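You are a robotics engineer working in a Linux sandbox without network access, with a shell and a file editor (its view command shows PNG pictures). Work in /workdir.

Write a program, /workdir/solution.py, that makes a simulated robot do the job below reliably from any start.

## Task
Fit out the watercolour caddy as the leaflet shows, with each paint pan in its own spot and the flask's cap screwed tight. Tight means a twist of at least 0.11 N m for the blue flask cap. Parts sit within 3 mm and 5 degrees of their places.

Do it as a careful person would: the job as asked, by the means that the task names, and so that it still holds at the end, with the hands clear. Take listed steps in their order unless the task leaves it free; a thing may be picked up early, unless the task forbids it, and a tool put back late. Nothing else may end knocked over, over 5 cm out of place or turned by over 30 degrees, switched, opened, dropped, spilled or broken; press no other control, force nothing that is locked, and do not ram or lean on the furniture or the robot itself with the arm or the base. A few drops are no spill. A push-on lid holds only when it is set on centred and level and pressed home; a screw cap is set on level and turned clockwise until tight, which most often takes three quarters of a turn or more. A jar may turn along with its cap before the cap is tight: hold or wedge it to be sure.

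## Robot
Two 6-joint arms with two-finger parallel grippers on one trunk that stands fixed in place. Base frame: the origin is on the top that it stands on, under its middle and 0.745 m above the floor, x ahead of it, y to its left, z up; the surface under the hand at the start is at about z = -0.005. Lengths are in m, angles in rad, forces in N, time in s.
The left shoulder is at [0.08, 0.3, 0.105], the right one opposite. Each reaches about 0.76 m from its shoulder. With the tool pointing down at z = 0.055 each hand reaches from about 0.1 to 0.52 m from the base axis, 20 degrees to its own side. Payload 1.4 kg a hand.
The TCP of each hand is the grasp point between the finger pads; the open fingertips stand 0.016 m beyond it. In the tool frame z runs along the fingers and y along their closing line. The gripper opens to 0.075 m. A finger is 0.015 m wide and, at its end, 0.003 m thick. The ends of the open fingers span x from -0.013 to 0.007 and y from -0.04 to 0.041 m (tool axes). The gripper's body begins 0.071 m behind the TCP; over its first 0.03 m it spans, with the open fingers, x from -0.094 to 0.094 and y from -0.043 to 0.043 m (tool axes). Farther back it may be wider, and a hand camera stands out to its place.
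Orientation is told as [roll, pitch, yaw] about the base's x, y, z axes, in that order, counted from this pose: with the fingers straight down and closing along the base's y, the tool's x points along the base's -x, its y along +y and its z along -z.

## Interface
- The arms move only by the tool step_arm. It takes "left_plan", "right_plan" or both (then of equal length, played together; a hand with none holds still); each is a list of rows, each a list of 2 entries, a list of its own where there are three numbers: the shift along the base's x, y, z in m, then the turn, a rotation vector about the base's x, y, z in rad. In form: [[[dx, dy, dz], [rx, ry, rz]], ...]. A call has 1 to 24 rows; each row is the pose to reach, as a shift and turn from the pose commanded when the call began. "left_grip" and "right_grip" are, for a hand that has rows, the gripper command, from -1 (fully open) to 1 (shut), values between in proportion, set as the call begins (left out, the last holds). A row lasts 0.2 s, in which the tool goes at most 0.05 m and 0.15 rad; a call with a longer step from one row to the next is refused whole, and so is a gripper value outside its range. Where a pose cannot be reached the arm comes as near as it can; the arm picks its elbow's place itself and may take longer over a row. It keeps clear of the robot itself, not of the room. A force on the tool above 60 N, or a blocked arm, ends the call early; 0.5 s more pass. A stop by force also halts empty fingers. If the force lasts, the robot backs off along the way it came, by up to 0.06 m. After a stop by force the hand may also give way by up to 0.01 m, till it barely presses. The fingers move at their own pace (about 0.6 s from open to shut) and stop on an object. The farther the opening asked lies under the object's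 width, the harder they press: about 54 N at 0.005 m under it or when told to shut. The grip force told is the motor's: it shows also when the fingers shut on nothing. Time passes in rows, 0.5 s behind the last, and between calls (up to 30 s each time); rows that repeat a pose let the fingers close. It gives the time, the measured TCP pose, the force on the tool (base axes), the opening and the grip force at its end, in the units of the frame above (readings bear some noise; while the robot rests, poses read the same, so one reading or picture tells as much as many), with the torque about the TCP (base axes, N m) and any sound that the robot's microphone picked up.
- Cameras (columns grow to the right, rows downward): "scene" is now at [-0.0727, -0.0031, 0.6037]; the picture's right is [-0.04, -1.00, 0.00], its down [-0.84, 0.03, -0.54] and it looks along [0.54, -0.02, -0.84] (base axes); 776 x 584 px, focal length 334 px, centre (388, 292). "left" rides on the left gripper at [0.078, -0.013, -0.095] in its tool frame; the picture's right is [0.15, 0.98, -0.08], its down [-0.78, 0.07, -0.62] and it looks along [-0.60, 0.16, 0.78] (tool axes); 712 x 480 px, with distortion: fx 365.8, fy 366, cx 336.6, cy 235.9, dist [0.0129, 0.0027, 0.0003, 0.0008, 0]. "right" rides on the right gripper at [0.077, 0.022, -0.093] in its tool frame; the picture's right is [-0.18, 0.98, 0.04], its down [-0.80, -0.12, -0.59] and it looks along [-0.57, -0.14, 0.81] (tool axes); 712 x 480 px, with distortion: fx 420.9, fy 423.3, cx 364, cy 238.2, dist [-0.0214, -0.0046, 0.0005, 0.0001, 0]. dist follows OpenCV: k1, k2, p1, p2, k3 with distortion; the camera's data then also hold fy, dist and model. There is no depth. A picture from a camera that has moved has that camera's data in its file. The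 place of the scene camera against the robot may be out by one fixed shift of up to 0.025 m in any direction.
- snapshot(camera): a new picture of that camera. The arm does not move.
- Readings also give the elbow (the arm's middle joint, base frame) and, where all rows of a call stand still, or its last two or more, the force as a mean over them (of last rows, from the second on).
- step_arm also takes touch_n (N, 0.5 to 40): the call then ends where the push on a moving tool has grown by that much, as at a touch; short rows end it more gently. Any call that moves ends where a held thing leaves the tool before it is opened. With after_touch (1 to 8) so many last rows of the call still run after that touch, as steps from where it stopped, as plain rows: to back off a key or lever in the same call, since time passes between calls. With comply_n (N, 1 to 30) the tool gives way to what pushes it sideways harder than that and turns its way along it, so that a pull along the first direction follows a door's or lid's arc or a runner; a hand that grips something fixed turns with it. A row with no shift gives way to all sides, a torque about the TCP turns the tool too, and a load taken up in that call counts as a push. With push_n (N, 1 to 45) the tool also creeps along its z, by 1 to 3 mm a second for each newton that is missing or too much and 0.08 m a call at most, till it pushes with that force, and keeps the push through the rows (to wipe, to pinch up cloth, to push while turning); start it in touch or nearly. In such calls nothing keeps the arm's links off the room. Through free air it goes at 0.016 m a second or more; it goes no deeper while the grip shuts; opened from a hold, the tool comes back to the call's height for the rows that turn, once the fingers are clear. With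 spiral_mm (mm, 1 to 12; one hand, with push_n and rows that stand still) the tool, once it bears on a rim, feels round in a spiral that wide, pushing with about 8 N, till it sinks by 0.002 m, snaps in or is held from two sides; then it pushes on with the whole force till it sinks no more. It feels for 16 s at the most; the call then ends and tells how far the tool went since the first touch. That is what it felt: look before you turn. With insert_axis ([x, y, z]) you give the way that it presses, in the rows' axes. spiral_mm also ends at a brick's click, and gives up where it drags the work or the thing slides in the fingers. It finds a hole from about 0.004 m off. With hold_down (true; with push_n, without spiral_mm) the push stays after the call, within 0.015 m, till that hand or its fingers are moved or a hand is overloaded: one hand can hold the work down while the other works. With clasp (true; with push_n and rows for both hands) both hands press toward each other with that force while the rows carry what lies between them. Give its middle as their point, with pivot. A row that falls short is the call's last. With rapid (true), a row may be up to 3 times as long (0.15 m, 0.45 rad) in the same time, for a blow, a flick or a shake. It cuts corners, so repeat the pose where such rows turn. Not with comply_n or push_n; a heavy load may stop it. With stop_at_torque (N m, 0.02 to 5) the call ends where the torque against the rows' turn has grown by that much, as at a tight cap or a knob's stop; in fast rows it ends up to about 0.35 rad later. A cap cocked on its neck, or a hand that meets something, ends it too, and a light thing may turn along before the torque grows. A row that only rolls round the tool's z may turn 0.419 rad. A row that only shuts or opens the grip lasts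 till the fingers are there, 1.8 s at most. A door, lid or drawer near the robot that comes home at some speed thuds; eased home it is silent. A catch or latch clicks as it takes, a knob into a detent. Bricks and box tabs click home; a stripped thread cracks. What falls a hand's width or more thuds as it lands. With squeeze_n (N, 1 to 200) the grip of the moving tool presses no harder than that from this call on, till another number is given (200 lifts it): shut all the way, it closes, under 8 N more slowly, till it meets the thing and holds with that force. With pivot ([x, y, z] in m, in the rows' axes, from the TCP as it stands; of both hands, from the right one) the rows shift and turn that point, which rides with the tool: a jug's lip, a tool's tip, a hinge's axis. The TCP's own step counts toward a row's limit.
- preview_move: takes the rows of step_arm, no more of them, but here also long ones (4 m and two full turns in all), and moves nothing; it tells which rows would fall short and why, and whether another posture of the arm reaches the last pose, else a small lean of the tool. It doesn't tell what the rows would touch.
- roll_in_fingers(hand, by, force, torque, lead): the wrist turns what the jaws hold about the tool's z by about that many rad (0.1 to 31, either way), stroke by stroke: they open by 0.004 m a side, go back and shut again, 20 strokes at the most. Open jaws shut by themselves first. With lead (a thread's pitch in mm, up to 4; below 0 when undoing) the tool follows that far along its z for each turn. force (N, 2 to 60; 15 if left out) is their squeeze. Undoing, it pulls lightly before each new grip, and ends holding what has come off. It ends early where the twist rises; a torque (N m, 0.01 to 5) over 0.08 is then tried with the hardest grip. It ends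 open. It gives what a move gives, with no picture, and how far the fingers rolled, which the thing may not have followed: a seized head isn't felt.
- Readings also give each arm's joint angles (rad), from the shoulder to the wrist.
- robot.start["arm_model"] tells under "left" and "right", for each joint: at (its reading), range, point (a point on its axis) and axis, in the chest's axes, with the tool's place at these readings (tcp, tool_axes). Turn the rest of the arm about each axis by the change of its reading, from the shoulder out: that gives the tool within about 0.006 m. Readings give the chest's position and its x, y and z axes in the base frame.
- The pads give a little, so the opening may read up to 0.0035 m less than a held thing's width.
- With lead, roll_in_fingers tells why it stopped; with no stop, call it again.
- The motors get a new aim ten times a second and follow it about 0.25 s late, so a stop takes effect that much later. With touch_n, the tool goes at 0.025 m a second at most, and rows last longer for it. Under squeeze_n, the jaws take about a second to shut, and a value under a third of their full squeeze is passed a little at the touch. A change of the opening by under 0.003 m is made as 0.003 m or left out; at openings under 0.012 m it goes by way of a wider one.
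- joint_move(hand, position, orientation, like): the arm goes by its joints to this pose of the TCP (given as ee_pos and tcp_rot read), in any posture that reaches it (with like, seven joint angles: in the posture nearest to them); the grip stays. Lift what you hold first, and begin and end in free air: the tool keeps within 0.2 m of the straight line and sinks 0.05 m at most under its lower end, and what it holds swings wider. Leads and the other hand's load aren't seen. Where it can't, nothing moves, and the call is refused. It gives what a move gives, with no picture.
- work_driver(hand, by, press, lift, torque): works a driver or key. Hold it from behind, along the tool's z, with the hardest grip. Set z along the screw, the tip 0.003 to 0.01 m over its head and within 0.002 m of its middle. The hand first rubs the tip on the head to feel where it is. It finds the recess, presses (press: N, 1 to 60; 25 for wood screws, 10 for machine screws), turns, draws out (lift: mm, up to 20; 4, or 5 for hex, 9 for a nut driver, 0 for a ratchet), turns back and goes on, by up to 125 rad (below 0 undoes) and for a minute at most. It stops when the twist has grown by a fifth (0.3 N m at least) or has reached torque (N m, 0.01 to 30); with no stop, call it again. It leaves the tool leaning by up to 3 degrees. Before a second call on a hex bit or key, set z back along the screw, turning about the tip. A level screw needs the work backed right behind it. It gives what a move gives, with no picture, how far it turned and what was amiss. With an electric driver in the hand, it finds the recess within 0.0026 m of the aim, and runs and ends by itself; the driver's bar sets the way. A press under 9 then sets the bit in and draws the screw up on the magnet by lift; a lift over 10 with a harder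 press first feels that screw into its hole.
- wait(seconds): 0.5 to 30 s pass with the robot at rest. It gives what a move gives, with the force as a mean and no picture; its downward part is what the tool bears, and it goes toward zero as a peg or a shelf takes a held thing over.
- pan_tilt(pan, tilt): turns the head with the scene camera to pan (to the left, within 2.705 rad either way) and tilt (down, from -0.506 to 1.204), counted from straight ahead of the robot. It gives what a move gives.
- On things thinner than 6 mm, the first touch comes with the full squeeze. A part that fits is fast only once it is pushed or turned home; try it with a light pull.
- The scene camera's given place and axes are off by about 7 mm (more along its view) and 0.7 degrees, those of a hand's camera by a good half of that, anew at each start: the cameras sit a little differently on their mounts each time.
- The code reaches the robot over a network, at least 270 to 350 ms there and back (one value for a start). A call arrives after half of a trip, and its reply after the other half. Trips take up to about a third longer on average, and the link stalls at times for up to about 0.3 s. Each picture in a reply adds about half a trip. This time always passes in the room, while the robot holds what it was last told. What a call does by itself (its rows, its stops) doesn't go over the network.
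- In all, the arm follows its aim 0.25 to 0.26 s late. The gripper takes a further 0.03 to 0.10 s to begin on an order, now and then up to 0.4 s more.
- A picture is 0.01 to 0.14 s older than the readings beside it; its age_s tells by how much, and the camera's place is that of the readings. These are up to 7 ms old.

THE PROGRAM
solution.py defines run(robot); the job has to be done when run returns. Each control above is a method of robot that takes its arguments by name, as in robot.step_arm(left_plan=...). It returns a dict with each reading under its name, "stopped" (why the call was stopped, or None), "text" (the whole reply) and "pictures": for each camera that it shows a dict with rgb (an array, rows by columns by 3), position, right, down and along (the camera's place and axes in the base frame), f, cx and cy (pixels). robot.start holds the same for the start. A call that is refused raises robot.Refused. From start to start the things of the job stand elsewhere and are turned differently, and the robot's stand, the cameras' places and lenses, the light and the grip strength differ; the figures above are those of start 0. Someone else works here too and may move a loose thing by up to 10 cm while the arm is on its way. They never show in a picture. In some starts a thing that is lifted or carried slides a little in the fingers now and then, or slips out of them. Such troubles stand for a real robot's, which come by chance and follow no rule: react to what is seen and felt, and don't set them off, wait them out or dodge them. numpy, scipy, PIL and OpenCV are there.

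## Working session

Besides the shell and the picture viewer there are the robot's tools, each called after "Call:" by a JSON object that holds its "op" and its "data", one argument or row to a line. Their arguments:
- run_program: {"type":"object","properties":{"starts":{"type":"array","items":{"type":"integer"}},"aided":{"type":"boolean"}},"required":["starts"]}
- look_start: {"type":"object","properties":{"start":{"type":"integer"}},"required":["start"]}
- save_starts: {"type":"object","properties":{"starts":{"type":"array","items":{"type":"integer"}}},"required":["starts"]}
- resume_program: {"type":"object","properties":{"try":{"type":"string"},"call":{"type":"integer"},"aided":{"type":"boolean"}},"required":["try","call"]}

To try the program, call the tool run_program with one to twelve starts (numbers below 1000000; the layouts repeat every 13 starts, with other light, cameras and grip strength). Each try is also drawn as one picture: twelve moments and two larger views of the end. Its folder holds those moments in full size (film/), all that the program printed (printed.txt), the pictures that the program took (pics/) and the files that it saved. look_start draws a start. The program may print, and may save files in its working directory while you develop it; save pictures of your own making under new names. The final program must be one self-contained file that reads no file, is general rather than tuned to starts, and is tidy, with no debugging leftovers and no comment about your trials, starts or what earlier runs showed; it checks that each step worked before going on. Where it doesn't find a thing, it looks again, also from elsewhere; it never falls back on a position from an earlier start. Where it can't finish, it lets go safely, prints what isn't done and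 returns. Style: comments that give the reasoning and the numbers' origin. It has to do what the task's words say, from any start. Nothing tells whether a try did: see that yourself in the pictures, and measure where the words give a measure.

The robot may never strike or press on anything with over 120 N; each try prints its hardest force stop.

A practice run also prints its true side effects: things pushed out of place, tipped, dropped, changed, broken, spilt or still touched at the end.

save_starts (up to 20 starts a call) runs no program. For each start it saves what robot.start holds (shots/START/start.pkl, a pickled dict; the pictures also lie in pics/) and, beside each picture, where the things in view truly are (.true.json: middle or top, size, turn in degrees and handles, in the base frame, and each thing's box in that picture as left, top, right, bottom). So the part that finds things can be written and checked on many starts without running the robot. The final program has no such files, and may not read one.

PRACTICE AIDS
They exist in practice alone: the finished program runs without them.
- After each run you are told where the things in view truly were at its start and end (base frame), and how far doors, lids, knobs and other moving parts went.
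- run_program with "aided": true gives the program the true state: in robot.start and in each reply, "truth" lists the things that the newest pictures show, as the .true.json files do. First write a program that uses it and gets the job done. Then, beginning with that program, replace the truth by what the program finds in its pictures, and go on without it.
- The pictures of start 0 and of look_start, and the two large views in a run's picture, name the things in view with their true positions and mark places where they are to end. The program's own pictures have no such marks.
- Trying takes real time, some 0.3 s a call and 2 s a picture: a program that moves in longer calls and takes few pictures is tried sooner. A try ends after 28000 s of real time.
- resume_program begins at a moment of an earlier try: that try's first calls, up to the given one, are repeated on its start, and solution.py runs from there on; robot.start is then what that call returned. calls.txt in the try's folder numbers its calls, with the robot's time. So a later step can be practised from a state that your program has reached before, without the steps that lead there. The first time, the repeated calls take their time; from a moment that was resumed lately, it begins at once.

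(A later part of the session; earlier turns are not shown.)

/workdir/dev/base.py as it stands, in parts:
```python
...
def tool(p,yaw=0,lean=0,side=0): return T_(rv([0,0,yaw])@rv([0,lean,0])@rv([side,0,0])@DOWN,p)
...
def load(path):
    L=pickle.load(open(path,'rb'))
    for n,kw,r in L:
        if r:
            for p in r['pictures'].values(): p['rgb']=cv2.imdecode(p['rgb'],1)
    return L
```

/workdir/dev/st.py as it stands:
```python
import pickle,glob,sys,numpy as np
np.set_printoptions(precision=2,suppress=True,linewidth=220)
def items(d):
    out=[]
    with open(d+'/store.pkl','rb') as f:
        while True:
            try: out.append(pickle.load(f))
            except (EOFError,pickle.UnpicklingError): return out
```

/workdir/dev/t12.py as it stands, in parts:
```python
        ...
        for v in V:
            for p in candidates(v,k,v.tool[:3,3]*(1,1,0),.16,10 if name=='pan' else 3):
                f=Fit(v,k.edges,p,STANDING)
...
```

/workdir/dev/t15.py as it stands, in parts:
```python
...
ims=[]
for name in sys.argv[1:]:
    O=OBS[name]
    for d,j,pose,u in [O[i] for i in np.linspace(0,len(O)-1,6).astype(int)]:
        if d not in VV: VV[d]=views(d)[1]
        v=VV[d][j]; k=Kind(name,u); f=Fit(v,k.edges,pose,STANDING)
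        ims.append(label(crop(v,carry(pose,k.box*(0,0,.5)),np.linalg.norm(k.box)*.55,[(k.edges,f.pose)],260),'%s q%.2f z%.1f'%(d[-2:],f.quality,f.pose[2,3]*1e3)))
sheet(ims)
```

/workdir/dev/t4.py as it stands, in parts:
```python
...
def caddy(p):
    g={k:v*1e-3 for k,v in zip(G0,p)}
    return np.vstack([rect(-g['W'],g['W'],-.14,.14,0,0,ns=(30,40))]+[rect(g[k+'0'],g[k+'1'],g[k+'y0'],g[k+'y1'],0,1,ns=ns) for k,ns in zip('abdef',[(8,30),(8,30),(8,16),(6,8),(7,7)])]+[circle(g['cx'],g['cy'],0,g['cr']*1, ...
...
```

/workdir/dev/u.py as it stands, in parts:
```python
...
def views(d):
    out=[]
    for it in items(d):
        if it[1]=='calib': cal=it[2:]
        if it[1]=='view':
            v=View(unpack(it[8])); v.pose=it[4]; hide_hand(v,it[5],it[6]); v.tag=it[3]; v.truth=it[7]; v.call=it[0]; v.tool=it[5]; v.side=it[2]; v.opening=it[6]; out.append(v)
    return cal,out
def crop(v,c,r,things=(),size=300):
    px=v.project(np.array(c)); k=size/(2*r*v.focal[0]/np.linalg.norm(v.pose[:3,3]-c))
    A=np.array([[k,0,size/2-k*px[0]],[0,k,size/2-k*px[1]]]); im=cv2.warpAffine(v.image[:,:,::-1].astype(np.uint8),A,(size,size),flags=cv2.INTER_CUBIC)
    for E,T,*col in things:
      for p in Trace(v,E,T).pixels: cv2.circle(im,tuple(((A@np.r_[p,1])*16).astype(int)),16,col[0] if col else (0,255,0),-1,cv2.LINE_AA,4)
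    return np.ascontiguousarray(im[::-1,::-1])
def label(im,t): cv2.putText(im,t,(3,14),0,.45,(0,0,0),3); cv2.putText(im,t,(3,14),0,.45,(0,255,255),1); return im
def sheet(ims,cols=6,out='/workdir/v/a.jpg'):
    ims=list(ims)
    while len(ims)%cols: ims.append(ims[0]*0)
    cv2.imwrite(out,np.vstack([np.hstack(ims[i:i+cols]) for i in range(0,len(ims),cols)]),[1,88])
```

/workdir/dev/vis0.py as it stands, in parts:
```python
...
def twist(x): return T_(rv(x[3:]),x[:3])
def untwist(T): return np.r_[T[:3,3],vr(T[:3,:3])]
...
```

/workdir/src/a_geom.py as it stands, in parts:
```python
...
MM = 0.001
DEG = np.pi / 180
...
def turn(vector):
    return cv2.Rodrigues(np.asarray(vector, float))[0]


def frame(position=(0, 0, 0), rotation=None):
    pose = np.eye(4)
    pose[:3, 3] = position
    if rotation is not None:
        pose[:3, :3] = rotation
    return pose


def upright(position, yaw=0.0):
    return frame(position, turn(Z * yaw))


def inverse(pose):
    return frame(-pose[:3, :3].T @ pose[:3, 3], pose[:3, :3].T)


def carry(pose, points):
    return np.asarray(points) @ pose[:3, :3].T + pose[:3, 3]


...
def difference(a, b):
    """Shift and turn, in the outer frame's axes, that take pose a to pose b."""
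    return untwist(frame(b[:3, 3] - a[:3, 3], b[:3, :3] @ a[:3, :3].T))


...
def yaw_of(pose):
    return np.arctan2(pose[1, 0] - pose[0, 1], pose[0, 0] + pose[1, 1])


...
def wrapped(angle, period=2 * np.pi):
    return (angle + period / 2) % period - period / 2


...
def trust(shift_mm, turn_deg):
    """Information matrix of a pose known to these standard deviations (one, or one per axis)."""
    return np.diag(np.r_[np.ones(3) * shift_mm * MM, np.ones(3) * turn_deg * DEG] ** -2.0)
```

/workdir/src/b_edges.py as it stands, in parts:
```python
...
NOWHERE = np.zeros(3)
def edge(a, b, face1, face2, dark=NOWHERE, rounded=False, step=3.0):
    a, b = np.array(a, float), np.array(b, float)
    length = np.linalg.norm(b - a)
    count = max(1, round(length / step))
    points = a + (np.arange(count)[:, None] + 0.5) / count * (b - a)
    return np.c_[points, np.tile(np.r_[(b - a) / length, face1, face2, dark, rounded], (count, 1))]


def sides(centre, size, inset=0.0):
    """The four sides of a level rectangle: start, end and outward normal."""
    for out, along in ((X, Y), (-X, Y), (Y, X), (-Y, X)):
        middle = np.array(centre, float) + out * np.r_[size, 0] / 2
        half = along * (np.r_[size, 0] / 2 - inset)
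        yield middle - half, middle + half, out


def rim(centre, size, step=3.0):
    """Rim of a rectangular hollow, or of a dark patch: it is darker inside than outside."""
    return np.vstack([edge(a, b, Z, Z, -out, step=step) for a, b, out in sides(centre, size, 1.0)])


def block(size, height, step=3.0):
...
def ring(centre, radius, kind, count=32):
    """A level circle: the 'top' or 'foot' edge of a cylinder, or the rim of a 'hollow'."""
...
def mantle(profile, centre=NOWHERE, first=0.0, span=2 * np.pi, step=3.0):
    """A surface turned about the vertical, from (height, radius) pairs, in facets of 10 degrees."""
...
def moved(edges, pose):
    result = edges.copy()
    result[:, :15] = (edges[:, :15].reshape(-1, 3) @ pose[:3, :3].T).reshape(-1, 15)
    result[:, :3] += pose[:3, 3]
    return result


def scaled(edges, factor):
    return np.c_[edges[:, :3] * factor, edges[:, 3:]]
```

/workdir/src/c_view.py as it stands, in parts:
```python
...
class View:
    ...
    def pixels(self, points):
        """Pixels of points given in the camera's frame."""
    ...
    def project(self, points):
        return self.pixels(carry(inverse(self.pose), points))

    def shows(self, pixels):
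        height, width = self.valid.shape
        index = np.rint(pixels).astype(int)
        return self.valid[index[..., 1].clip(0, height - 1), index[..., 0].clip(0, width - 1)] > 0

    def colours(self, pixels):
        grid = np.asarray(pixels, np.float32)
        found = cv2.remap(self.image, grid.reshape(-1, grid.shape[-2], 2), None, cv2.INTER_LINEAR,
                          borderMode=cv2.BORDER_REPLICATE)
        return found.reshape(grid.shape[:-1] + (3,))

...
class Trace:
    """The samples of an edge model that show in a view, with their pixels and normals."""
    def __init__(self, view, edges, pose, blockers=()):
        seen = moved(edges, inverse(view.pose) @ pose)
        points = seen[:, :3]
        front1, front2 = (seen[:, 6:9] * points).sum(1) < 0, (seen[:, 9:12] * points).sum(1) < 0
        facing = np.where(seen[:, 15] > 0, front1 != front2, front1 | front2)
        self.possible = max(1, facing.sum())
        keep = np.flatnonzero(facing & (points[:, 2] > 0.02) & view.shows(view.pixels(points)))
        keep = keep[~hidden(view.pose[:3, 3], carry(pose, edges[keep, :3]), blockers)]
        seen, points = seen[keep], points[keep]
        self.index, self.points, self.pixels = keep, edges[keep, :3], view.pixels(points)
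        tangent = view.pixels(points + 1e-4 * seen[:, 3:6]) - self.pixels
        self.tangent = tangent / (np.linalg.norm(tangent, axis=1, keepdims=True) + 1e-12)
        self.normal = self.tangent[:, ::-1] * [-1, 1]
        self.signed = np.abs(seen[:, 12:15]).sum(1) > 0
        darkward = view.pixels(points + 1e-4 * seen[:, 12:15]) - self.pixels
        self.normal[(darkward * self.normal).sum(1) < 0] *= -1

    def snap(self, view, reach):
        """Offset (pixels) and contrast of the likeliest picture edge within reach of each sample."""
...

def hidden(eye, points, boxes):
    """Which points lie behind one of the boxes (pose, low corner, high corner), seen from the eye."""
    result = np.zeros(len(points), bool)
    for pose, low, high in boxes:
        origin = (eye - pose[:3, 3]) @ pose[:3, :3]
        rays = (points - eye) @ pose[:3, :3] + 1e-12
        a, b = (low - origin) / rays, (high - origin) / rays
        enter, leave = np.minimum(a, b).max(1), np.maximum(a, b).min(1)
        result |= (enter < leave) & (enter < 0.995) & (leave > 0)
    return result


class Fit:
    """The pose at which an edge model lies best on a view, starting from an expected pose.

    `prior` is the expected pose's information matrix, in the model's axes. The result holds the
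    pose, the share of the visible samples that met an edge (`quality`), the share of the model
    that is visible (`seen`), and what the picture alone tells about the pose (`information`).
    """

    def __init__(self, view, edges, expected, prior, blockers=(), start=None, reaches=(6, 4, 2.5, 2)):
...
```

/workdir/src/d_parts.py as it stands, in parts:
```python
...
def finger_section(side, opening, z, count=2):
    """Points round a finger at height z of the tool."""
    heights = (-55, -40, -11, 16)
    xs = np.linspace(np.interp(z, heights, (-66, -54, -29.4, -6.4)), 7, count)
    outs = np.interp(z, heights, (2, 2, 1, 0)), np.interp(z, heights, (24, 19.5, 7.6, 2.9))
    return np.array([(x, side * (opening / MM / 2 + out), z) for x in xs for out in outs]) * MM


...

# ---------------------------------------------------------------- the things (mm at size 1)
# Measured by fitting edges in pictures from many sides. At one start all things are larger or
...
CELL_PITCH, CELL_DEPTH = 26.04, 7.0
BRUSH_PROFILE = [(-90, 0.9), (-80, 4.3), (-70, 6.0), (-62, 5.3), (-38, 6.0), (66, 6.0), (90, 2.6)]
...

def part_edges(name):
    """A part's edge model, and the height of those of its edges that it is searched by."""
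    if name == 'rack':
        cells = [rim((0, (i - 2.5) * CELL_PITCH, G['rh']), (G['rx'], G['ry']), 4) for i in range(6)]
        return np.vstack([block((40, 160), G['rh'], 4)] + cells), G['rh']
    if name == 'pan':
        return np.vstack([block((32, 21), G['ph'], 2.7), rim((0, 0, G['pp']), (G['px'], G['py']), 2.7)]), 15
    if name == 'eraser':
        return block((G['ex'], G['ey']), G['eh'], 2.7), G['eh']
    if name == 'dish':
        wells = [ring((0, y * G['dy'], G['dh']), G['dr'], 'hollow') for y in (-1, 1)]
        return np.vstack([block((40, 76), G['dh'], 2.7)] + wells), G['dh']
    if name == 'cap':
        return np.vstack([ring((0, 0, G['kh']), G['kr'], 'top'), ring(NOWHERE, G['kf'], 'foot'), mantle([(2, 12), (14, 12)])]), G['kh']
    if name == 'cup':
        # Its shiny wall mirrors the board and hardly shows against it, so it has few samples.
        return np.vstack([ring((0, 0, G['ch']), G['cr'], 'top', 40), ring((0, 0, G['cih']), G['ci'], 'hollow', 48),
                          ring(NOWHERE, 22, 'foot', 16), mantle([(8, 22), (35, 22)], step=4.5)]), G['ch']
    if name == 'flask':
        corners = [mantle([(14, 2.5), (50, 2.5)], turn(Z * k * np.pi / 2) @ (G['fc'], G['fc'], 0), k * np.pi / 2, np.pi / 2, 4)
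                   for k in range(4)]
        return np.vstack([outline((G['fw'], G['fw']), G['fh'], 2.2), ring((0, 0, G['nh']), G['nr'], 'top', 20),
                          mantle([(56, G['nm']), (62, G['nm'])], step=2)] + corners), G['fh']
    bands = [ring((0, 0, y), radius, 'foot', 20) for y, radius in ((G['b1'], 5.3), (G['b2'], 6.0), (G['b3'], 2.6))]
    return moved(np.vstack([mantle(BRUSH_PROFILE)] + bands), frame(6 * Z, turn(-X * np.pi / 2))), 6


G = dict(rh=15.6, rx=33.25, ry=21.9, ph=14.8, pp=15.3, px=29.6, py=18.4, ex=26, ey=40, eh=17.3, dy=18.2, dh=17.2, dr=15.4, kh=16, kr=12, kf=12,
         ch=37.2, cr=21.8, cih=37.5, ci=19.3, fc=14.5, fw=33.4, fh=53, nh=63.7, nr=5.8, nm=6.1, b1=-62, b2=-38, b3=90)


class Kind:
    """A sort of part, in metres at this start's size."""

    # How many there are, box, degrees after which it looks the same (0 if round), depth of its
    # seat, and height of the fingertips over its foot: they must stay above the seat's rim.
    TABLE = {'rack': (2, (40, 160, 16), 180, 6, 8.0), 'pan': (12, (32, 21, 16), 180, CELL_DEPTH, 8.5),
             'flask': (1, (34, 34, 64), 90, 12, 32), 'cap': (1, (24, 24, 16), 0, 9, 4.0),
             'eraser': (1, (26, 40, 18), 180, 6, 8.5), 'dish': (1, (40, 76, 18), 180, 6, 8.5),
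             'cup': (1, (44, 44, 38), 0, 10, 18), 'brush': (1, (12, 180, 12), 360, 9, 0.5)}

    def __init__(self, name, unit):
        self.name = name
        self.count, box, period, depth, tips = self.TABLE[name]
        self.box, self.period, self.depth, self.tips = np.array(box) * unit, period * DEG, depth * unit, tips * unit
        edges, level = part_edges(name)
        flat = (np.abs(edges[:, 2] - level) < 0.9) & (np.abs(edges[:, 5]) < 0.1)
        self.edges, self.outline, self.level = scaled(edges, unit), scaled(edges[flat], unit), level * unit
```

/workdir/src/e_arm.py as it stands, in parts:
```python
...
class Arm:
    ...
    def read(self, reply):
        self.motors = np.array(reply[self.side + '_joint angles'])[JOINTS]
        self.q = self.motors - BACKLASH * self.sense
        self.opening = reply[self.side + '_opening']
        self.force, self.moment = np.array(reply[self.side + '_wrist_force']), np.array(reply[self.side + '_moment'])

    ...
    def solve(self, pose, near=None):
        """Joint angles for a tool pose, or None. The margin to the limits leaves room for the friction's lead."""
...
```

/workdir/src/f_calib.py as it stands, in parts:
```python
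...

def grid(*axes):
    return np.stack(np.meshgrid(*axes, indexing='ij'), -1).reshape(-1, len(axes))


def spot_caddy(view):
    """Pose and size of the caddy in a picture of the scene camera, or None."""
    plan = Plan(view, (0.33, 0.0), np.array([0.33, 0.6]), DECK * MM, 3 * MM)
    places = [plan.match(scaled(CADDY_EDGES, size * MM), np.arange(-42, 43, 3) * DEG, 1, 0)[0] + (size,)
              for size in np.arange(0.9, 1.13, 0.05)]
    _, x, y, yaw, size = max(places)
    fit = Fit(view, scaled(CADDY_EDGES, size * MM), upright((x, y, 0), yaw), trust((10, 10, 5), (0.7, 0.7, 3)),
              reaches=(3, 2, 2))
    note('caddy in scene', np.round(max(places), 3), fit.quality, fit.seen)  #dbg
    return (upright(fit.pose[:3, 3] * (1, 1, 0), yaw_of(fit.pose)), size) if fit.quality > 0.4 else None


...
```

View /workdir/v/a.jpg

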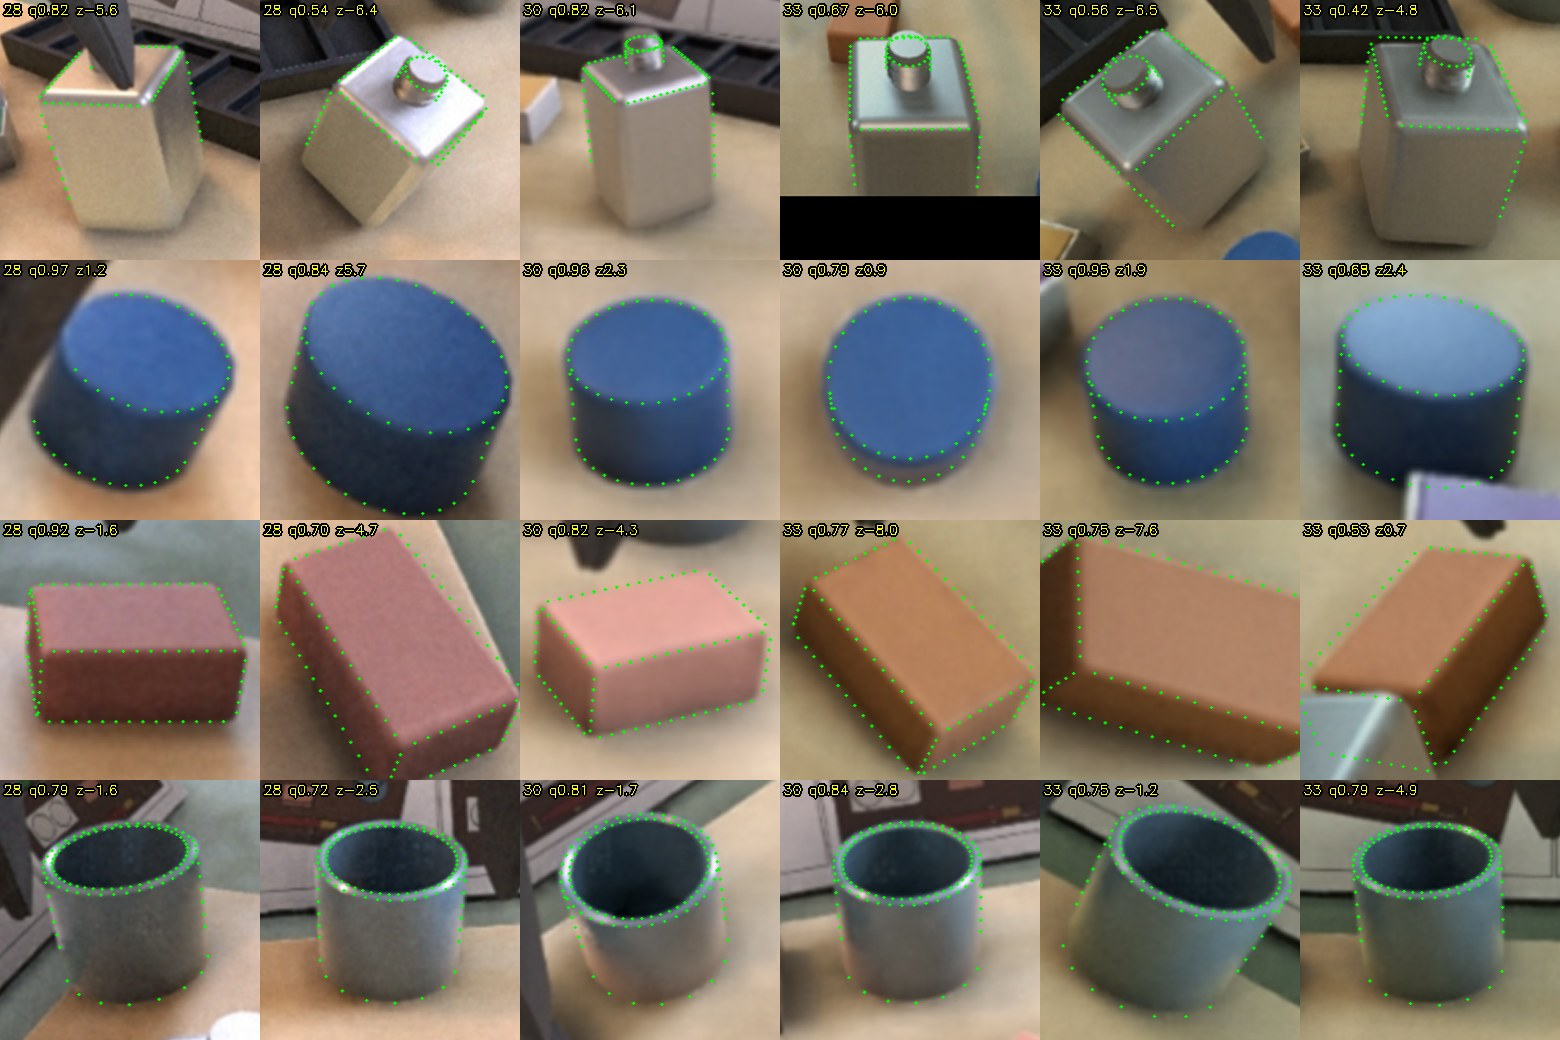

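```bash
cd /workdir; python3 - <<'E'
import re
s=open('src/d_parts.py').read()
a=s.index('def part_edges'); b=s.index('class Kind')
s=s[:a]+'''def part_edges(name):
    """A part's edge model, and the height of those of its edges that it is searched by."""
    if name == 'rack':
        cells = [rim((0, (i - 2.5) * CELL_PITCH, G['rc']), (G['rx'], G['ry']), 4) for i in range(6)]
        return np.vstack([block((G['rw'], G['rl']), G['rh'], 4)] + cells), G['rh']
    if name == 'pan':
        return np.vstack([block((G['pl'], G['pw']), G['ph'], 2.7), rim((0, 0, G['pp']), (G['px'], G['py']), 2.7)]), 15
    if name == 'eraser':
        return block((G['ex'], G['ey']), G['eh'], 2.7), G['eh']
    if name == 'dish':
        wells = [ring((0, y * G['dy'], G['dwh']), G['dr'], 'hollow') for y in (-1, 1)]
        return np.vstack([block((G['dw'], G['dl']), G['dh'], 2.7)] + wells), G['dh']
    if name == 'cap':
        return np.vstack([ring((0, 0, G['kh']), G['kr'], 'top'), ring(NOWHERE, G['kf'], 'foot'), mantle([(2, G['km']), (14, G['km'])])]), G['kh']
    if name == 'cup':
        # Its shiny wall mirrors the board and hardly shows against it, so it has few samples.
        return np.vstack([ring((0, 0, G['ch']), G['cr'], 'top', 40), ring((0, 0, G['cih']), G['ci'], 'hollow', 48),
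                          ring(NOWHERE, G['cf'], 'foot', 16), mantle([(8, G['cm']), (35, G['cm'])], step=4.5)]), G['ch']
    if name == 'flask':
        corners = [mantle([(14, 2.5), (50, 2.5)], turn(Z * k * np.pi / 2) @ (G['fc'], G['fc'], 0), k * np.pi / 2, np.pi / 2, 4)
                   for k in range(4)]
        far = [edge(a, b, Z, out, rounded=True, step=2.2) for a, b, out in sides((0, 0, G['fh']), (G['fw'], G['fw']), 2.5)]
        near = [edge(a, b, out, out, -Z, step=2.2) for a, b, out in sides((0, 0, G['fh2']), (G['fw2'], G['fw2']), 2.5)]
        foot = [edge(a, b, out, out, step=5) for a, b, out in sides(NOWHERE, (G['ff'], G['ff']), 2.5)]
        return np.vstack(corners + far + near + foot + [ring((0, 0, G['nh']), G['nr'], 'top', 20), mantle([(57, G['nm']), (62, G['nm'])], step=2)]), G['fh']
    bands = [ring((0, 0, y), radius, 'foot', 20) for y, radius in ((G['b1'], 5.3), (G['b2'], 6.0), (G['b3'], 2.6))]
    return moved(np.vstack([mantle([(y, G['B%d' % i]) for i, (y, r) in enumerate(BRUSH_PROFILE)])] + bands), frame(G['bz'] * Z, turn(-X * np.pi / 2))), 6


G = dict(rc=15.6, rw=40, rl=160, rh=15.6, rx=33.25, ry=21.9, pl=32, pw=21, ph=14.8, pp=15.3, px=29.6, py=18.4, ex=25.4, ey=39.4, eh=17.3,
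         dw=40, dl=76, dy=18.2, dh=17.2, dwh=17.2, dr=15.4, kh=16, kr=12, kf=12, km=12,
         ch=37.2, cr=21.8, cih=37.5, ci=19.3, cf=21, cm=22, fc=14.5, fw=32.5, fh=53.2, fw2=33.6, fh2=52.4, ff=32, nh=63.7, nr=5.8, nm=6.1, b1=-62, b2=-38, b3=90, bz=6,
         **{'B%d' % i: r for i, (y, r) in enumerate(BRUSH_PROFILE)})


'''+s[b:]
open('src/d_parts.py','w').write(s)
E
sed -i "s/v.tool\[:3,3\]\*(1,1,0),.16/v.tool[:3,3]*(1,1,0)+Z*(4*u if name=='brush' else 0),.16/" dev/t12.py
cat > dev/t16.py <<'E'
# bundle adjustment of the part models
from u import *
OBS=pickle.load(open('dev/obs.pkl','rb')); VV={d:views(d)[1] for d in sorted(glob.glob('runs/008_*'))}
things=[]; obs=[]
for name,O in OBS.items():
    for d,j,pose,u in O:
        for t in things:
            if t['d']==d and t['n']==name and np.linalg.norm(t['p'][:2,3]-pose[:2,3])<.01: break
        else: t=dict(d=d,n=name,p=upright(pose[:3,3]*(1,1,0)+Z*(4*u if name=='brush' else 0),yaw_of(pose)),u=u,i=len(things)); things.append(t)
        obs.append((t,VV[d][j],pose))
V=[v for d in VV for v in VV[d]]
for i,v in enumerate(V): v.i=i; v.pose0=v.pose
keys=list(G); nP=len(keys); N=nP+3*len(things)+6*len(V); G0=np.array([G[k] for k in keys],float)
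for it in range(9):
    A=np.zeros((N,N)); b=np.zeros(N); E={n:part_edges(n)[0] for n in OBS}; dE={n:{} for n in OBS}; Q={n:[] for n in OBS}
    for i,k in enumerate(keys):
        G[k]+=1e-5
        for n in OBS:
            e=part_edges(n)[0]
            if len(e)==len(E[n]) and np.abs(e-E[n]).max()>0: dE[n][i]=(e-E[n])[:,:3]*1e5
        G[k]-=1e-5
    for t,v,pose in obs:
        e=scaled(E[t['n']],t['u']); T=t['p']
        f=Fit(v,e,pose if it<2 else T,STANDING if it<2 else trust(1,.5),reaches=(3,2) if it<4 else (2,)); tr=Trace(v,e,f.pose); off,con=tr.snap(v,2.5); target=tr.pixels+off[:,None]*tr.normal
        C=inverse(v.pose)@T; P=carry(C,tr.points); miss=((target-v.pixels(P))*tr.normal).sum(1); w=con**2/(con**2+.04**2)/(1+((off if it<3 else miss)/(1.2 if it<6 else .7))**2)
        nf=tr.normal*v.focal; gC=np.c_[nf/P[:,2:],-(nf*P[:,:2]).sum(1)/P[:,2]**2]; gP=gC@C[:3,:3]
        J=np.c_[np.array([(gP*d[tr.index]*t['u']).sum(1) for d in dE[t['n']].values()]).T,gP[:,:2],np.cross(tr.points,gP)[:,2]*(t['n'] not in('cap','cup')),-gC,-np.cross(P,gC)]
        ix=np.r_[list(dE[t['n']]),nP+3*t['i']+np.arange(3),nP+3*len(things)+6*v.i+np.arange(6)]
        A[np.ix_(ix,ix)]+=(J.T*w)@J; b[ix]+=(J.T*w)@miss; Q[t['n']].append(f.quality)
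    A[:nP,:nP]+=np.eye(nP)*2; b[:nP]-=2*(np.array([G[k] for k in keys])-G0)
    for t in things: ix=nP+3*t['i']+np.arange(3); A[ix,ix]+=1e2
    for v in V:
        ix=nP+3*len(things)+6*v.i+np.arange(6); A[np.ix_(ix,ix)]+=trust(3,.6); b[ix]-=trust(3,.6)@untwist(inverse(v.pose0)@v.pose)
    x=np.linalg.solve(A,b); old={v.i:v.pose for v in V}
    for i,k in enumerate(keys): G[k]+=x[i]
    for t in things: s=x[nP+3*t['i']:][:3]; t['p']=t['p']@upright((s[0],s[1],0),s[2])
    for v in V: v.pose=v.pose@twist(x[nP+3*len(things)+6*v.i:][:6])
    obs=[(t,v,v.pose@inverse(old[v.i])@pose) for t,v,pose in obs]
print({n:np.percentile(q,[0,25,50]).round(2).tolist() for n,q in Q.items()})
print(', '.join('%s=%.2f'%(k,G[k]) for k in keys))
for d in VV:
    for side in('left','right'):
        e=np.array([difference(v.pose0@inverse(v.pose)@upright(v.tool[:3,3]*(1,1,0)),upright(v.tool[:3,3]*(1,1,0))) for v in VV[d] if v.side==side])*1e3; print(d,side,e.mean(0).round(1),e.std(0).round(1))
pickle.dump([(t['d'],t['n'],t['p']) for t in things],open('dev/things.pkl','wb'))
E
python3 dev/t12.py | grep -E 'flask|brush'; python3 dev/t16.py
```

```text
28 flask  n 7 q [0.35 0.46 0.51 0.67] worst best 0.67 false [0.59 0.57 0.56] spread [2.11 1.63 1.66] z -3.7 t 0.21
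28 brush  n 5 q [0.23 0.71 0.84 0.89] worst best 0.89 false [0.78 0.77 0.76] spread [2.32 2.78 1.92] z 3.4 t 0.61
30 flask  n 7 q [0.53 0.59 0.64 0.72] worst best 0.72 false [0.67 0.61 0.55] spread [1.68 1.66 1.51] z -6.0 t 0.18
30 brush  n 10 q [0.24 0.4  0.52 0.71] worst best 0.71 false [0.8  0.79 0.78] spread [2.24 1.99 2.  ] z 2.3 t 0.49
33 flask  n 8 q [0.33 0.43 0.48 0.66] worst best 0.66 false [0.57 0.57 0.55] spread [2.22 1.78 2.98] z -3.7 t 0.16
33 brush  n 3 q [0.41 0.43 0.45 0.85] worst best 0.85 false [0.73 0.72 0.71] spread [1.78 1.87 0.54] z 2.5 t 0.43
{'rack': [0.24, 0.74, 0.81], 'pan': [0.13, 0.47, 0.77], 'flask': [0.4, 0.55, 0.62], 'cap': [0.81, 0.85, 0.9], 'eraser': [0.62, 0.76, 0.79], 'dish': [0.83, 0.89, 0.93], 'cup': [0.74, 0.82, 0.83], 'brush': [0.16, 0.32, 0.45]}
rc=15.50, rw=39.55, rl=160.11, rh=15.51, rx=32.72, ry=21.75, pl=31.93, pw=21.00, ph=14.67, pp=14.87, px=29.64, py=18.56, ex=24.31, ey=38.94, eh=17.44, dw=40.01, dl=76.10, dy=18.07, dh=17.38, dwh=17.31, dr=15.51, kh=16.49, kr=12.66, kf=12.87, km=12.75, ch=37.88, cr=21.87, cih=37.89, ci=18.81, cf=21.02, cm=21.92, fc=14.08, fw=32.50, fh=50.35, fw2=31.01, fh2=50.22, ff=32.44, nh=62.26, nr=6.13, nm=5.95, b1=-63.23, b2=-38.86, b3=91.82, bz=10.86, B0=0.74, B1=4.17, B2=5.96, B3=5.36, B4=5.52, B5=5.55, B6=2.95
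runs/008_start28 left [-0.3 -0.5  1.5 -1.3  2.3  0. ] [ 1.   0.8  2.  15.6  5.4  3. ]
runs/008_start28 right [-0.   1.3  0.2  7.6 -0.6 -0.5] [1.1 0.7 0.7 3.3 3.6 2.1]
runs/008_start30 left [ 0.3 -1.6  1.6 -9.1 -1.7 -1. ] [1.1 1.3 0.8 6.9 3.8 2.3]
runs/008_start30 right [ 0.4  0.1  1.1 -2.7 -3.5  0.3] [ 0.8  0.6  1.1 42.   7.  10.3]
runs/008_start33 left [ 0.  -0.   2.4 -4.1  2.1 -0.1] [ 2.   1.6  2.9 19.4 11.5 20.5]
runs/008_start33 right [ 1.5  2.3  2.4 12.6 -8.3 -0.4] [1.8 0.6 0.6 3.1 4.8 2.5]
```

```bash
cd /workdir; python3 - <<'E'
s=open('dev/t16.py').read()
s=s.replace("        obs.append((t,VV[d][j],pose))","        dy=yaw_of(t['p'])-yaw_of(pose); per=Kind.TABLE[name][2]*DEG\n        obs.append((t,VV[d][j],pose@upright(NOWHERE,dy-wrapped(dy,per) if per else dy)))")
s+='''
ims=[]
for name in sys.argv[1:]:
    O=[o for o in obs if o[0]['n']==name]
    for t,v,_ in [O[i] for i in np.linspace(0,len(O)-1,6).astype(int)]:
        k=Kind(name,t['u']); f=Fit(v,k.edges,t['p'],STANDING)
        ims.append(label(crop(v,carry(t['p'],k.box*(0,0,.5)),np.linalg.norm(k.box)*.55,[(k.edges,t['p'])],260),'%s q%.2f z%.1f'%(t['d'][-2:],f.quality,f.pose[2,3]*1e3)))
sheet(ims)
pickle.dump({d:[v.pose for v in VV[d]] for d in VV},open('dev/viewposes.pkl','wb'))
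'''
open('dev/t16.py','w').write(s)
E
sed -i 's/fh=53.2, fw2=33.6, fh2=52.4, ff=32, nh=63.7/fh=51, fw2=33.6, fh2=50, ff=32, nh=63/; s/ex=25.4, ey=39.4/ex=24.5, ey=39/' src/d_parts.py; python3 dev/t12.py | grep -E 'flask|brush'; python3 dev/t16.py flask eraser brush
```

```text
28 flask  n 8 q [0.36 0.48 0.51 0.74] worst best 0.74 false [0.61 0.61 0.54] spread [1.7  1.76 1.13] z -3.1 t 0.19
28 brush  n 5 q [0.23 0.71 0.84 0.89] worst best 0.89 false [0.78 0.77 0.76] spread [2.32 2.78 1.92] z 3.4 t 0.58
30 flask  n 11 q [0.52 0.63 0.66 0.76] worst best 0.76 false [0.66 0.59 0.58] spread [1.04 1.67 1.47] z -4.3 t 0.17
30 brush  n 10 q [0.24 0.4  0.52 0.71] worst best 0.71 false [0.8  0.79 0.78] spread [2.24 1.99 2.  ] z 2.3 t 0.47
33 flask  n 8 q [0.4  0.56 0.57 0.63] worst best 0.63 false [0.58 0.57 0.56] spread [1.74 1.54 1.23] z -5.5 t 0.16
33 brush  n 3 q [0.41 0.43 0.45 0.85] worst best 0.85 false [0.73 0.72 0.71] spread [1.78 1.87 0.54] z 2.5 t 0.50
{'rack': [0.35, 0.74, 0.81], 'pan': [0.28, 0.5, 0.78], 'flask': [0.53, 0.65, 0.7], 'cap': [0.77, 0.86, 0.89], 'eraser': [0.66, 0.75, 0.79], 'dish': [0.83, 0.89, 0.93], 'cup': [0.73, 0.82, 0.83], 'brush': [0.26, 0.44, 0.5]}
rc=15.41, rw=39.55, rl=160.13, rh=15.42, rx=32.69, ry=21.73, pl=31.96, pw=20.99, ph=14.58, pp=14.80, px=29.61, py=18.56, ex=24.31, ey=38.98, eh=17.37, dw=40.02, dl=76.08, dy=18.06, dh=17.38, dwh=17.31, dr=15.51, kh=16.39, kr=12.63, kf=12.91, km=12.75, ch=37.69, cr=21.88, cih=37.69, ci=18.80, cf=20.96, cm=21.89, fc=14.06, fw=32.50, fh=50.13, fw2=30.92, fh2=50.11, ff=31.76, nh=63.93, nr=4.93, nm=5.94, b1=-61.61, b2=-39.03, b3=90.66, bz=9.00, B0=0.77, B1=4.32, B2=5.82, B3=5.25, B4=5.54, B5=6.06, B6=2.56
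runs/008_start28 left [ 0.1 -0.9  1.5 -4.1  0.4 -0.2] [ 0.9  0.7  1.6 16.   3.4  3. ]
runs/008_start28 right [-0.   1.4  0.1  7.8 -0.6 -0.4] [1.1 0.7 0.7 3.1 3.4 2.3]
runs/008_start30 left [ 0.6 -1.4  1.6 -8.4 -3.3 -0.6] [1.  1.2 0.8 5.8 3.  2.2]
runs/008_start30 right [ 0.9  1.5  1.1  7.9 -5.2 -0.2] [0.7 0.5 0.5 2.5 3.1 1.8]
runs/008_start33 left [ 0.8 -0.1  2.5 -3.3 -3.1  0.8] [ 1.5  1.4  1.2 16.   3.2 13.6]
runs/008_start33 right [ 1.7  2.1  2.5 11.8 -9.3 -0.4] [1.8 0.8 0.9 6.5 4.  2.5]
```

View /workdir/v/a.jpg

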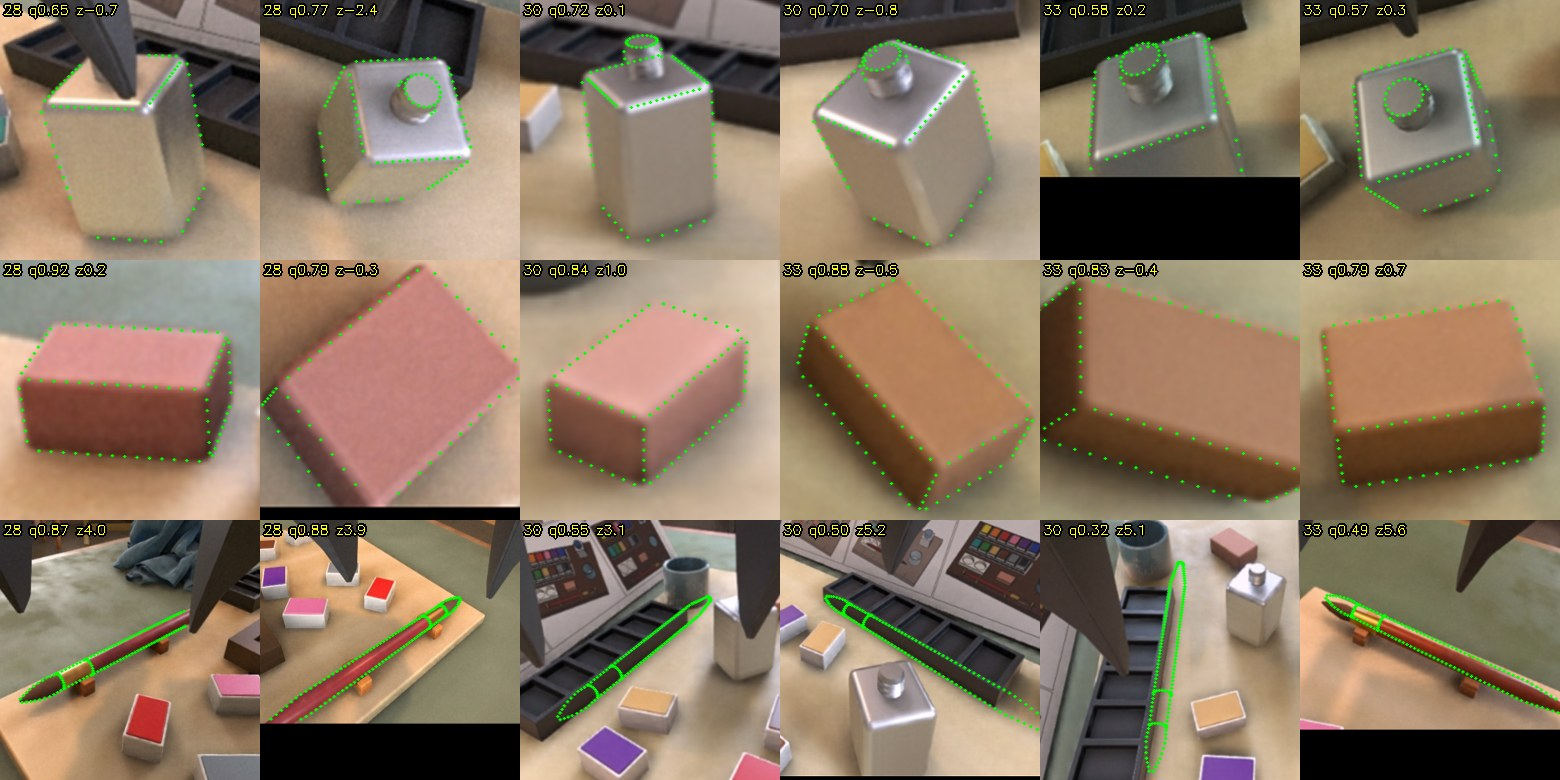

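```bash
cd /workdir; cp src/d_parts.py dev/d_parts_G.py; python3 - <<'E'
s=open('src/d_parts.py').read()
a=s.index('# ---------------------------------------------------------------- the things')
s=s[:a]+'''def hand_points(opening):
    """Points on the fingers, on their rail and under the gripper's body and camera."""
    fingers = [finger_section(side, opening, z, 4 + (16 - z) // 7)
               for side in (1, -1) for z in (16, 11, 6, 0, -7, -15, -24, -34, -45)]
    rail = grid(np.linspace(-66, 22, 7), np.linspace(-60, 60, 9), [-55])
    body = grid(np.linspace(-94, 100, 12), np.linspace(-43, 43, 6), [-71])
    return np.vstack(fingers + [rail * MM, body * MM])


# ---------------------------------------------------------------- the things (mm at size 1)
# Measured by fitting edges in pictures from many sides. At one start all things are larger or
# smaller by the same factor. A thing's origin is the middle of its foot. The caddy's x points away
# from the robot, its y to the left.

DECK = 20  # height of the caddy's top face
# Middle, size and depth of the caddy's pockets.
POCKETS = {'far rack': ((72.1, 44.9), (41.2, 161.3), 6), 'near rack': ((15.05, 44.9), (41.2, 161.3), 6),
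           'dish': ((-45.95, 84.9), (41.3, 77.4), 6), 'eraser': ((-45.9, -5.2), (27.2, 41.0), 6),
           'flask': ((66.0, -95.3), (35.0, 35.0), 12), 'cup': ((-18.0, -95.25), None, 10)}
POCKET_EDGES = {name: rim((*centre, DECK), size, 5) if size else ring((*centre, DECK), 22.57, 'hollow')
                for name, (centre, size, _) in POCKETS.items()}
DECK_EDGES = np.vstack([edge(a, b, Z, Z, step=6) for a, b, _ in sides((0, 0, DECK), (210, 280), 2)])
CADDY_EDGES = np.vstack([DECK_EDGES, *POCKET_EDGES.values()])
# Middle and box of the caddy's body, its two brass cradles and the brush's two end stops.
CADDY_SOLIDS = [((0, 0), (210, 280, DECK)), ((-91, 50), (20, 8, DECK + 13)), ((-91, -30), (20, 8, DECK + 13)),
                ((-91, 94), (20, 3, DECK + 14)), ((-91, -94), (20, 3, DECK + 14))]
CELL_PITCH, CELL_DEPTH = 26.04, 7.0
BRUSH_PROFILE = [(-90, 0.8), (-80, 4.3), (-70, 5.9), (-62, 5.3), (-38, 5.7), (66, 5.9), (90, 2.7)]

# What the leaflet shows: the pans of each rack from left to right, and the order of the steps.
PANS = {'far rack': ('yellow', 'orange', 'red', 'pink', 'purple', 'blue'),
        'near rack': ('teal', 'green', 'beige', 'brown', 'grey', 'black')}
STEPS = [*PANS, *(f'{colour} pan' for row in PANS.values() for colour in row),
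         'flask', 'cap', 'eraser', 'dish', 'cup', 'brush']
# Where each part's foot belongs in the caddy. All lie along its axes, the brush's hairs to the right.
SEATS = {name: np.array([*centre, DECK - depth]) for name, (centre, _, depth) in POCKETS.items()}
SEATS.update({f'{colour} pan': SEATS[rack] + (0, (2.5 - cell) * CELL_PITCH, 16 - CELL_DEPTH)
              for rack, row in PANS.items() for cell, colour in enumerate(row)})
SEATS.update(cap=SEATS['flask'] + 52 * Z, brush=np.array([-91, 0, DECK + 4.0]))


def part_edges(name):
    """A part's edge model, and the height of those of its edges that it is searched by."""
    if name == 'rack':
        cells = [rim((0, (cell - 2.5) * CELL_PITCH, 15.5), (33, 21.8), 4) for cell in range(6)]
        return np.vstack([block((39.6, 160), 15.5, 4)] + cells), 15.5
    if name == 'pan':
        return np.vstack([block((32, 21), 14.7, 2.7), rim((0, 0, 15), (29.6, 18.5), 2.7)]), 15
    if name == 'eraser':
        return block((24.3, 39), 17.4, 2.7), 17.4
    if name == 'dish':
        return np.vstack([block((40, 76), 17.4, 2.7)] + [ring((0, y, 17.3), 15.5, 'hollow') for y in (-18, 18)]), 17.4
    if name == 'cap':
        return np.vstack([ring(16.4 * Z, 12.6, 'top'), ring(NOWHERE, 12.9, 'foot'),
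                          mantle([(2, 12.75), (14, 12.75)])]), 16.4
    if name == 'cup':
        # Its shiny wall mirrors the board and hardly shows against it, so it has few samples.
        return np.vstack([ring(37.7 * Z, 21.9, 'top', 40), ring(37.7 * Z, 18.8, 'hollow', 48),
                          ring(NOWHERE, 21, 'foot', 16), mantle([(8, 21.9), (35, 21.9)], step=4.5)]), 37.7
    if name == 'flask':
        # Its shoulder is rounded, so the near edges show farther inward than the far ones.
        corners = [mantle([(14, 2.5), (48, 2.5)], turn(Z * first) @ (14.1, 14.1, 0), first, np.pi / 2, 4)
                   for first in np.arange(4) * np.pi / 2]
        far = [edge(a, b, Z, out, rounded=True, step=2.2) for a, b, out in sides(50.1 * Z, (32.5, 32.5), 2.5)]
        near = [edge(a, b, out, out, -Z, step=2.2) for a, b, out in sides(50.1 * Z, (31, 31), 2.5)]
        foot = [edge(a, b, out, out, step=5) for a, b, out in sides(NOWHERE, (32, 32), 2.5)]
        neck = [ring(63.9 * Z, 4.9, 'top', 20), mantle([(57, 5.95), (62, 5.95)], step=2)]
        return np.vstack(corners + far + near + foot + neck), 50.1
    bands = [ring(height * Z, radius, 'foot', 20) for height, radius in ((-62, 5.3), (-38.5, 5.7), (90, 2.7))]
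    return moved(np.vstack([mantle(BRUSH_PROFILE)] + bands), frame(6 * Z, turn(-X * np.pi / 2))), 6


class Kind:
    """A sort of part, in metres at this start's size."""

    # Box, degrees after which it looks the same (0 if round), depth of its seat, and height of
    # the fingertips over its foot: they must stay above the seat's rim.
    TABLE = {'rack': ((40, 160, 16), 180, 6, 8.0), 'pan': ((32, 21, 15.5), 180, CELL_DEPTH, 8.0),
             'flask': ((34, 34, 51), 90, 12, 30), 'cap': ((26, 26, 17), 0, 12, 5.0),
             'eraser': ((26, 40, 18), 180, 6, 8.5), 'dish': ((40, 76, 18), 180, 6, 8.5),
             'cup': ((44, 44, 38), 0, 10, 18), 'brush': ((12, 180, 12), 360, 9, 0.5)}

    def __init__(self, name, unit):
        box, period, depth, tips = self.TABLE[name]
        self.name, self.unit, self.count = name, unit, sum(step.split()[-1] == name for step in STEPS)
        self.box, self.period, self.depth, self.tips = np.array(box) * unit, period * DEG, depth * unit, tips * unit
        edges, level = part_edges(name)
        flat = (np.abs(edges[:, 2] - level) < 0.9) & (np.abs(edges[:, 5]) < 0.1)
        self.edges, self.outline, self.level = scaled(edges, unit), scaled(edges[flat], unit), level * unit

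    def solids(self, pose):
        neck = [Solid(pose, np.array([13, 13, 64]) * self.unit, True)] if self.name == 'flask' else []
        return [Solid(pose, self.box, not self.period)] + neck

    def twins(self, pose):
        """All poses in which the part looks as it does in this one."""
        return [pose @ upright(NOWHERE, yaw) for yaw in np.arange(0, 6.28, self.period or 15 * DEG)]

    def sole(self):
        """Points spread over its foot."""
        points = grid(*(np.linspace(-side / 2, side / 2, int(side / 0.008) + 2) for side in self.box[:2]), [0])
        return points if self.period else points[np.linalg.norm(points, axis=1) < 0.55 * self.box[0]]
'''
open('src/d_parts.py','w').write(s)

s=open('src/f_calib.py').read()
g=s[s.index('def grid'):s.index('def spot_caddy')]
open('src/f_calib.py','w').write(s.replace(g,''))
s=open('src/a_geom.py').read()
s+='\n\n'+g+'''class Solid:
    """A box or cylinder that stands on its pose's origin."""

    def __init__(self, pose, size, round_=False):
        self.pose, self.size, self.radius = pose, size, size[0] / 2 * round_

    def top(self):
        return self.pose[2, 3] + self.size[2]

    def distance(self, points):
        """How far the points are from it, below zero inside. What lies under it counts as inside."""
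        local = (points - self.pose[:3, 3]) @ self.pose[:3, :3]
        beyond = np.abs(local[:, :2]) - self.size[:2] / 2 + self.radius
        beside = np.linalg.norm(beyond.clip(0), axis=1) + beyond.max(1).clip(None, 0) - self.radius
        return np.maximum(beside, local[:, 2] - self.size[2])

    def hides(self, eye, points):
        origin = (eye - self.pose[:3, 3]) @ self.pose[:3, :3]
        rays = (points - eye) @ self.pose[:3, :3] + 1e-12
        a, b = (self.size * (-0.5, -0.5, 0) - origin) / rays, (self.size * (0.5, 0.5, 1) - origin) / rays
        enter, leave = np.minimum(a, b).max(1), np.maximum(a, b).min(1)
        return (enter < leave) & (enter < 0.995) & (leave > 0)


def clearance(points, solids):
    return min(solid.distance(points).min() for solid in solids)
'''
open('src/a_geom.py','w').write(s)

s=open('src/c_view.py').read()
s=s.replace(s[s.index('def hidden'):s.index('class Fit')],'')
s=s.replace("        keep = keep[~hidden(view.pose[:3, 3], carry(pose, edges[keep, :3]), blockers)]\n","        for solid in blockers:\n            keep = keep[~solid.hides(view.pose[:3, 3], carry(pose, edges[keep, :3]))]\n")
open('src/c_view.py','w').write(s)
E
cat > dev/t17.py <<'E'
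from u import *
# colour marks of true things
T=pickle.load(open('dev/things.pkl','rb')); VP=pickle.load(open('dev/viewposes.pkl','rb'))
for d in VP:
    (size,caddy,W,arms,_),V=views(d); u=size*MM
    for v,p in zip(V,VP[d]): v.pose=p
    for dd,n,p in T:
        if dd!=d or n=='pan': continue
        k=Kind(n,u); R=[]
        for v in V:
            f=Fit(v,k.edges,p,STANDING)
            if f.seen<.7 or f.quality<.55: continue
            def tone(P):
                px=v.project(carry(f.pose,P)); px=px[v.shows(px)]
                return np.log(np.median(v.colours(px),0)+10) if len(px) else np.full(3,np.nan)
            top=k.sole()*.8+Z*k.level; a=np.linspace(0,6.28,24); around=np.c_[np.cos(a),np.sin(a),0*a]*(k.box*.7+.012)
            if n=='brush': top=grid([0],np.arange(-30,60,5),[6])*u; around=grid([0],np.arange(-58,-41,2),[6])*u
            t=tone(top)-tone(around); R.append([t.mean(),t[0]-t[1],t[2]-t[0]])
        if R: print(d[-2:],n.ljust(6),len(R),'lum,R-G,B-R min',np.nanmin(R,0).round(2),'max',np.nanmax(R,0).round(2))
E
python3 dev/t17.py
```

```text
28 rack   10 lum,R-G,B-R min [-1.14 -0.19  0.13] max [-0.69  0.02  0.45]
28 rack   9 lum,R-G,B-R min [-1.13 -0.15  0.07] max [-0.58  0.01  0.41]
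28 flask  10 lum,R-G,B-R min [-0.13 -0.12  0.18] max [ 0.44 -0.02  0.36]
28 cap    10 lum,R-G,B-R min [-0.7  -0.66  0.45] max [-0.   -0.19  1.28]
28 eraser 11 lum,R-G,B-R min [-0.22  0.07 -0.09] max [0.09 0.22 0.03]
28 dish   6 lum,R-G,B-R min [ 0.09 -0.16  0.09] max [ 0.48 -0.06  0.38]
28 cup    13 lum,R-G,B-R min [-1.16 -0.5   0.22] max [-0.4  -0.12  0.85]
28 brush  6 lum,R-G,B-R min [-0.31  0.33  0.2 ] max [-0.11  0.52  0.38]
30 rack   11 lum,R-G,B-R min [-1.1  -0.11  0.03] max [-0.45  0.06  0.33]
30 rack   12 lum,R-G,B-R min [-1.09 -0.11  0.06] max [-0.73  0.04  0.41]
30 flask  15 lum,R-G,B-R min [-0.24 -0.07  0.06] max [ 0.12 -0.01  0.25]
30 cap    12 lum,R-G,B-R min [-0.59 -0.52  0.37] max [ 0.01 -0.17  1.05]
30 eraser 14 lum,R-G,B-R min [-0.05  0.11 -0.1 ] max [ 0.03  0.18 -0.05]
30 dish   8 lum,R-G,B-R min [ 0.04 -0.07  0.15] max [ 0.21 -0.03  0.23]
30 cup    12 lum,R-G,B-R min [-1.22 -0.41  0.27] max [-0.51 -0.14  0.69]
30 brush  4 lum,R-G,B-R min [-0.07 -0.01  0.01] max [ 0.07 -0.    0.03]
33 rack   10 lum,R-G,B-R min [-1.37 -0.18  0.1 ] max [-0.76  0.07  0.41]
33 rack   10 lum,R-G,B-R min [-1.32 -0.22  0.04] max [-0.42  0.01  0.52]
33 flask  10 lum,R-G,B-R min [ 0.04 -0.14 -0.06] max [0.3  0.04 0.28]
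33 cap    6 lum,R-G,B-R min [-0.38 -0.47  0.46] max [ 0.05 -0.22  1.  ]
33 eraser 12 lum,R-G,B-R min [-0.17  0.11 -0.29] max [-0.1   0.24 -0.21]
33 dish   4 lum,R-G,B-R min [-0.33 -0.11  0.1 ] max [-0.1  -0.03  0.22]
33 cup    12 lum,R-G,B-R min [-1.1  -0.34 -0.03] max [-0.33  0.    0.63]
33 brush  6 lum,R-G,B-R min [-0.46  0.09 -0.07] max [-0.06  0.58  0.56]
```

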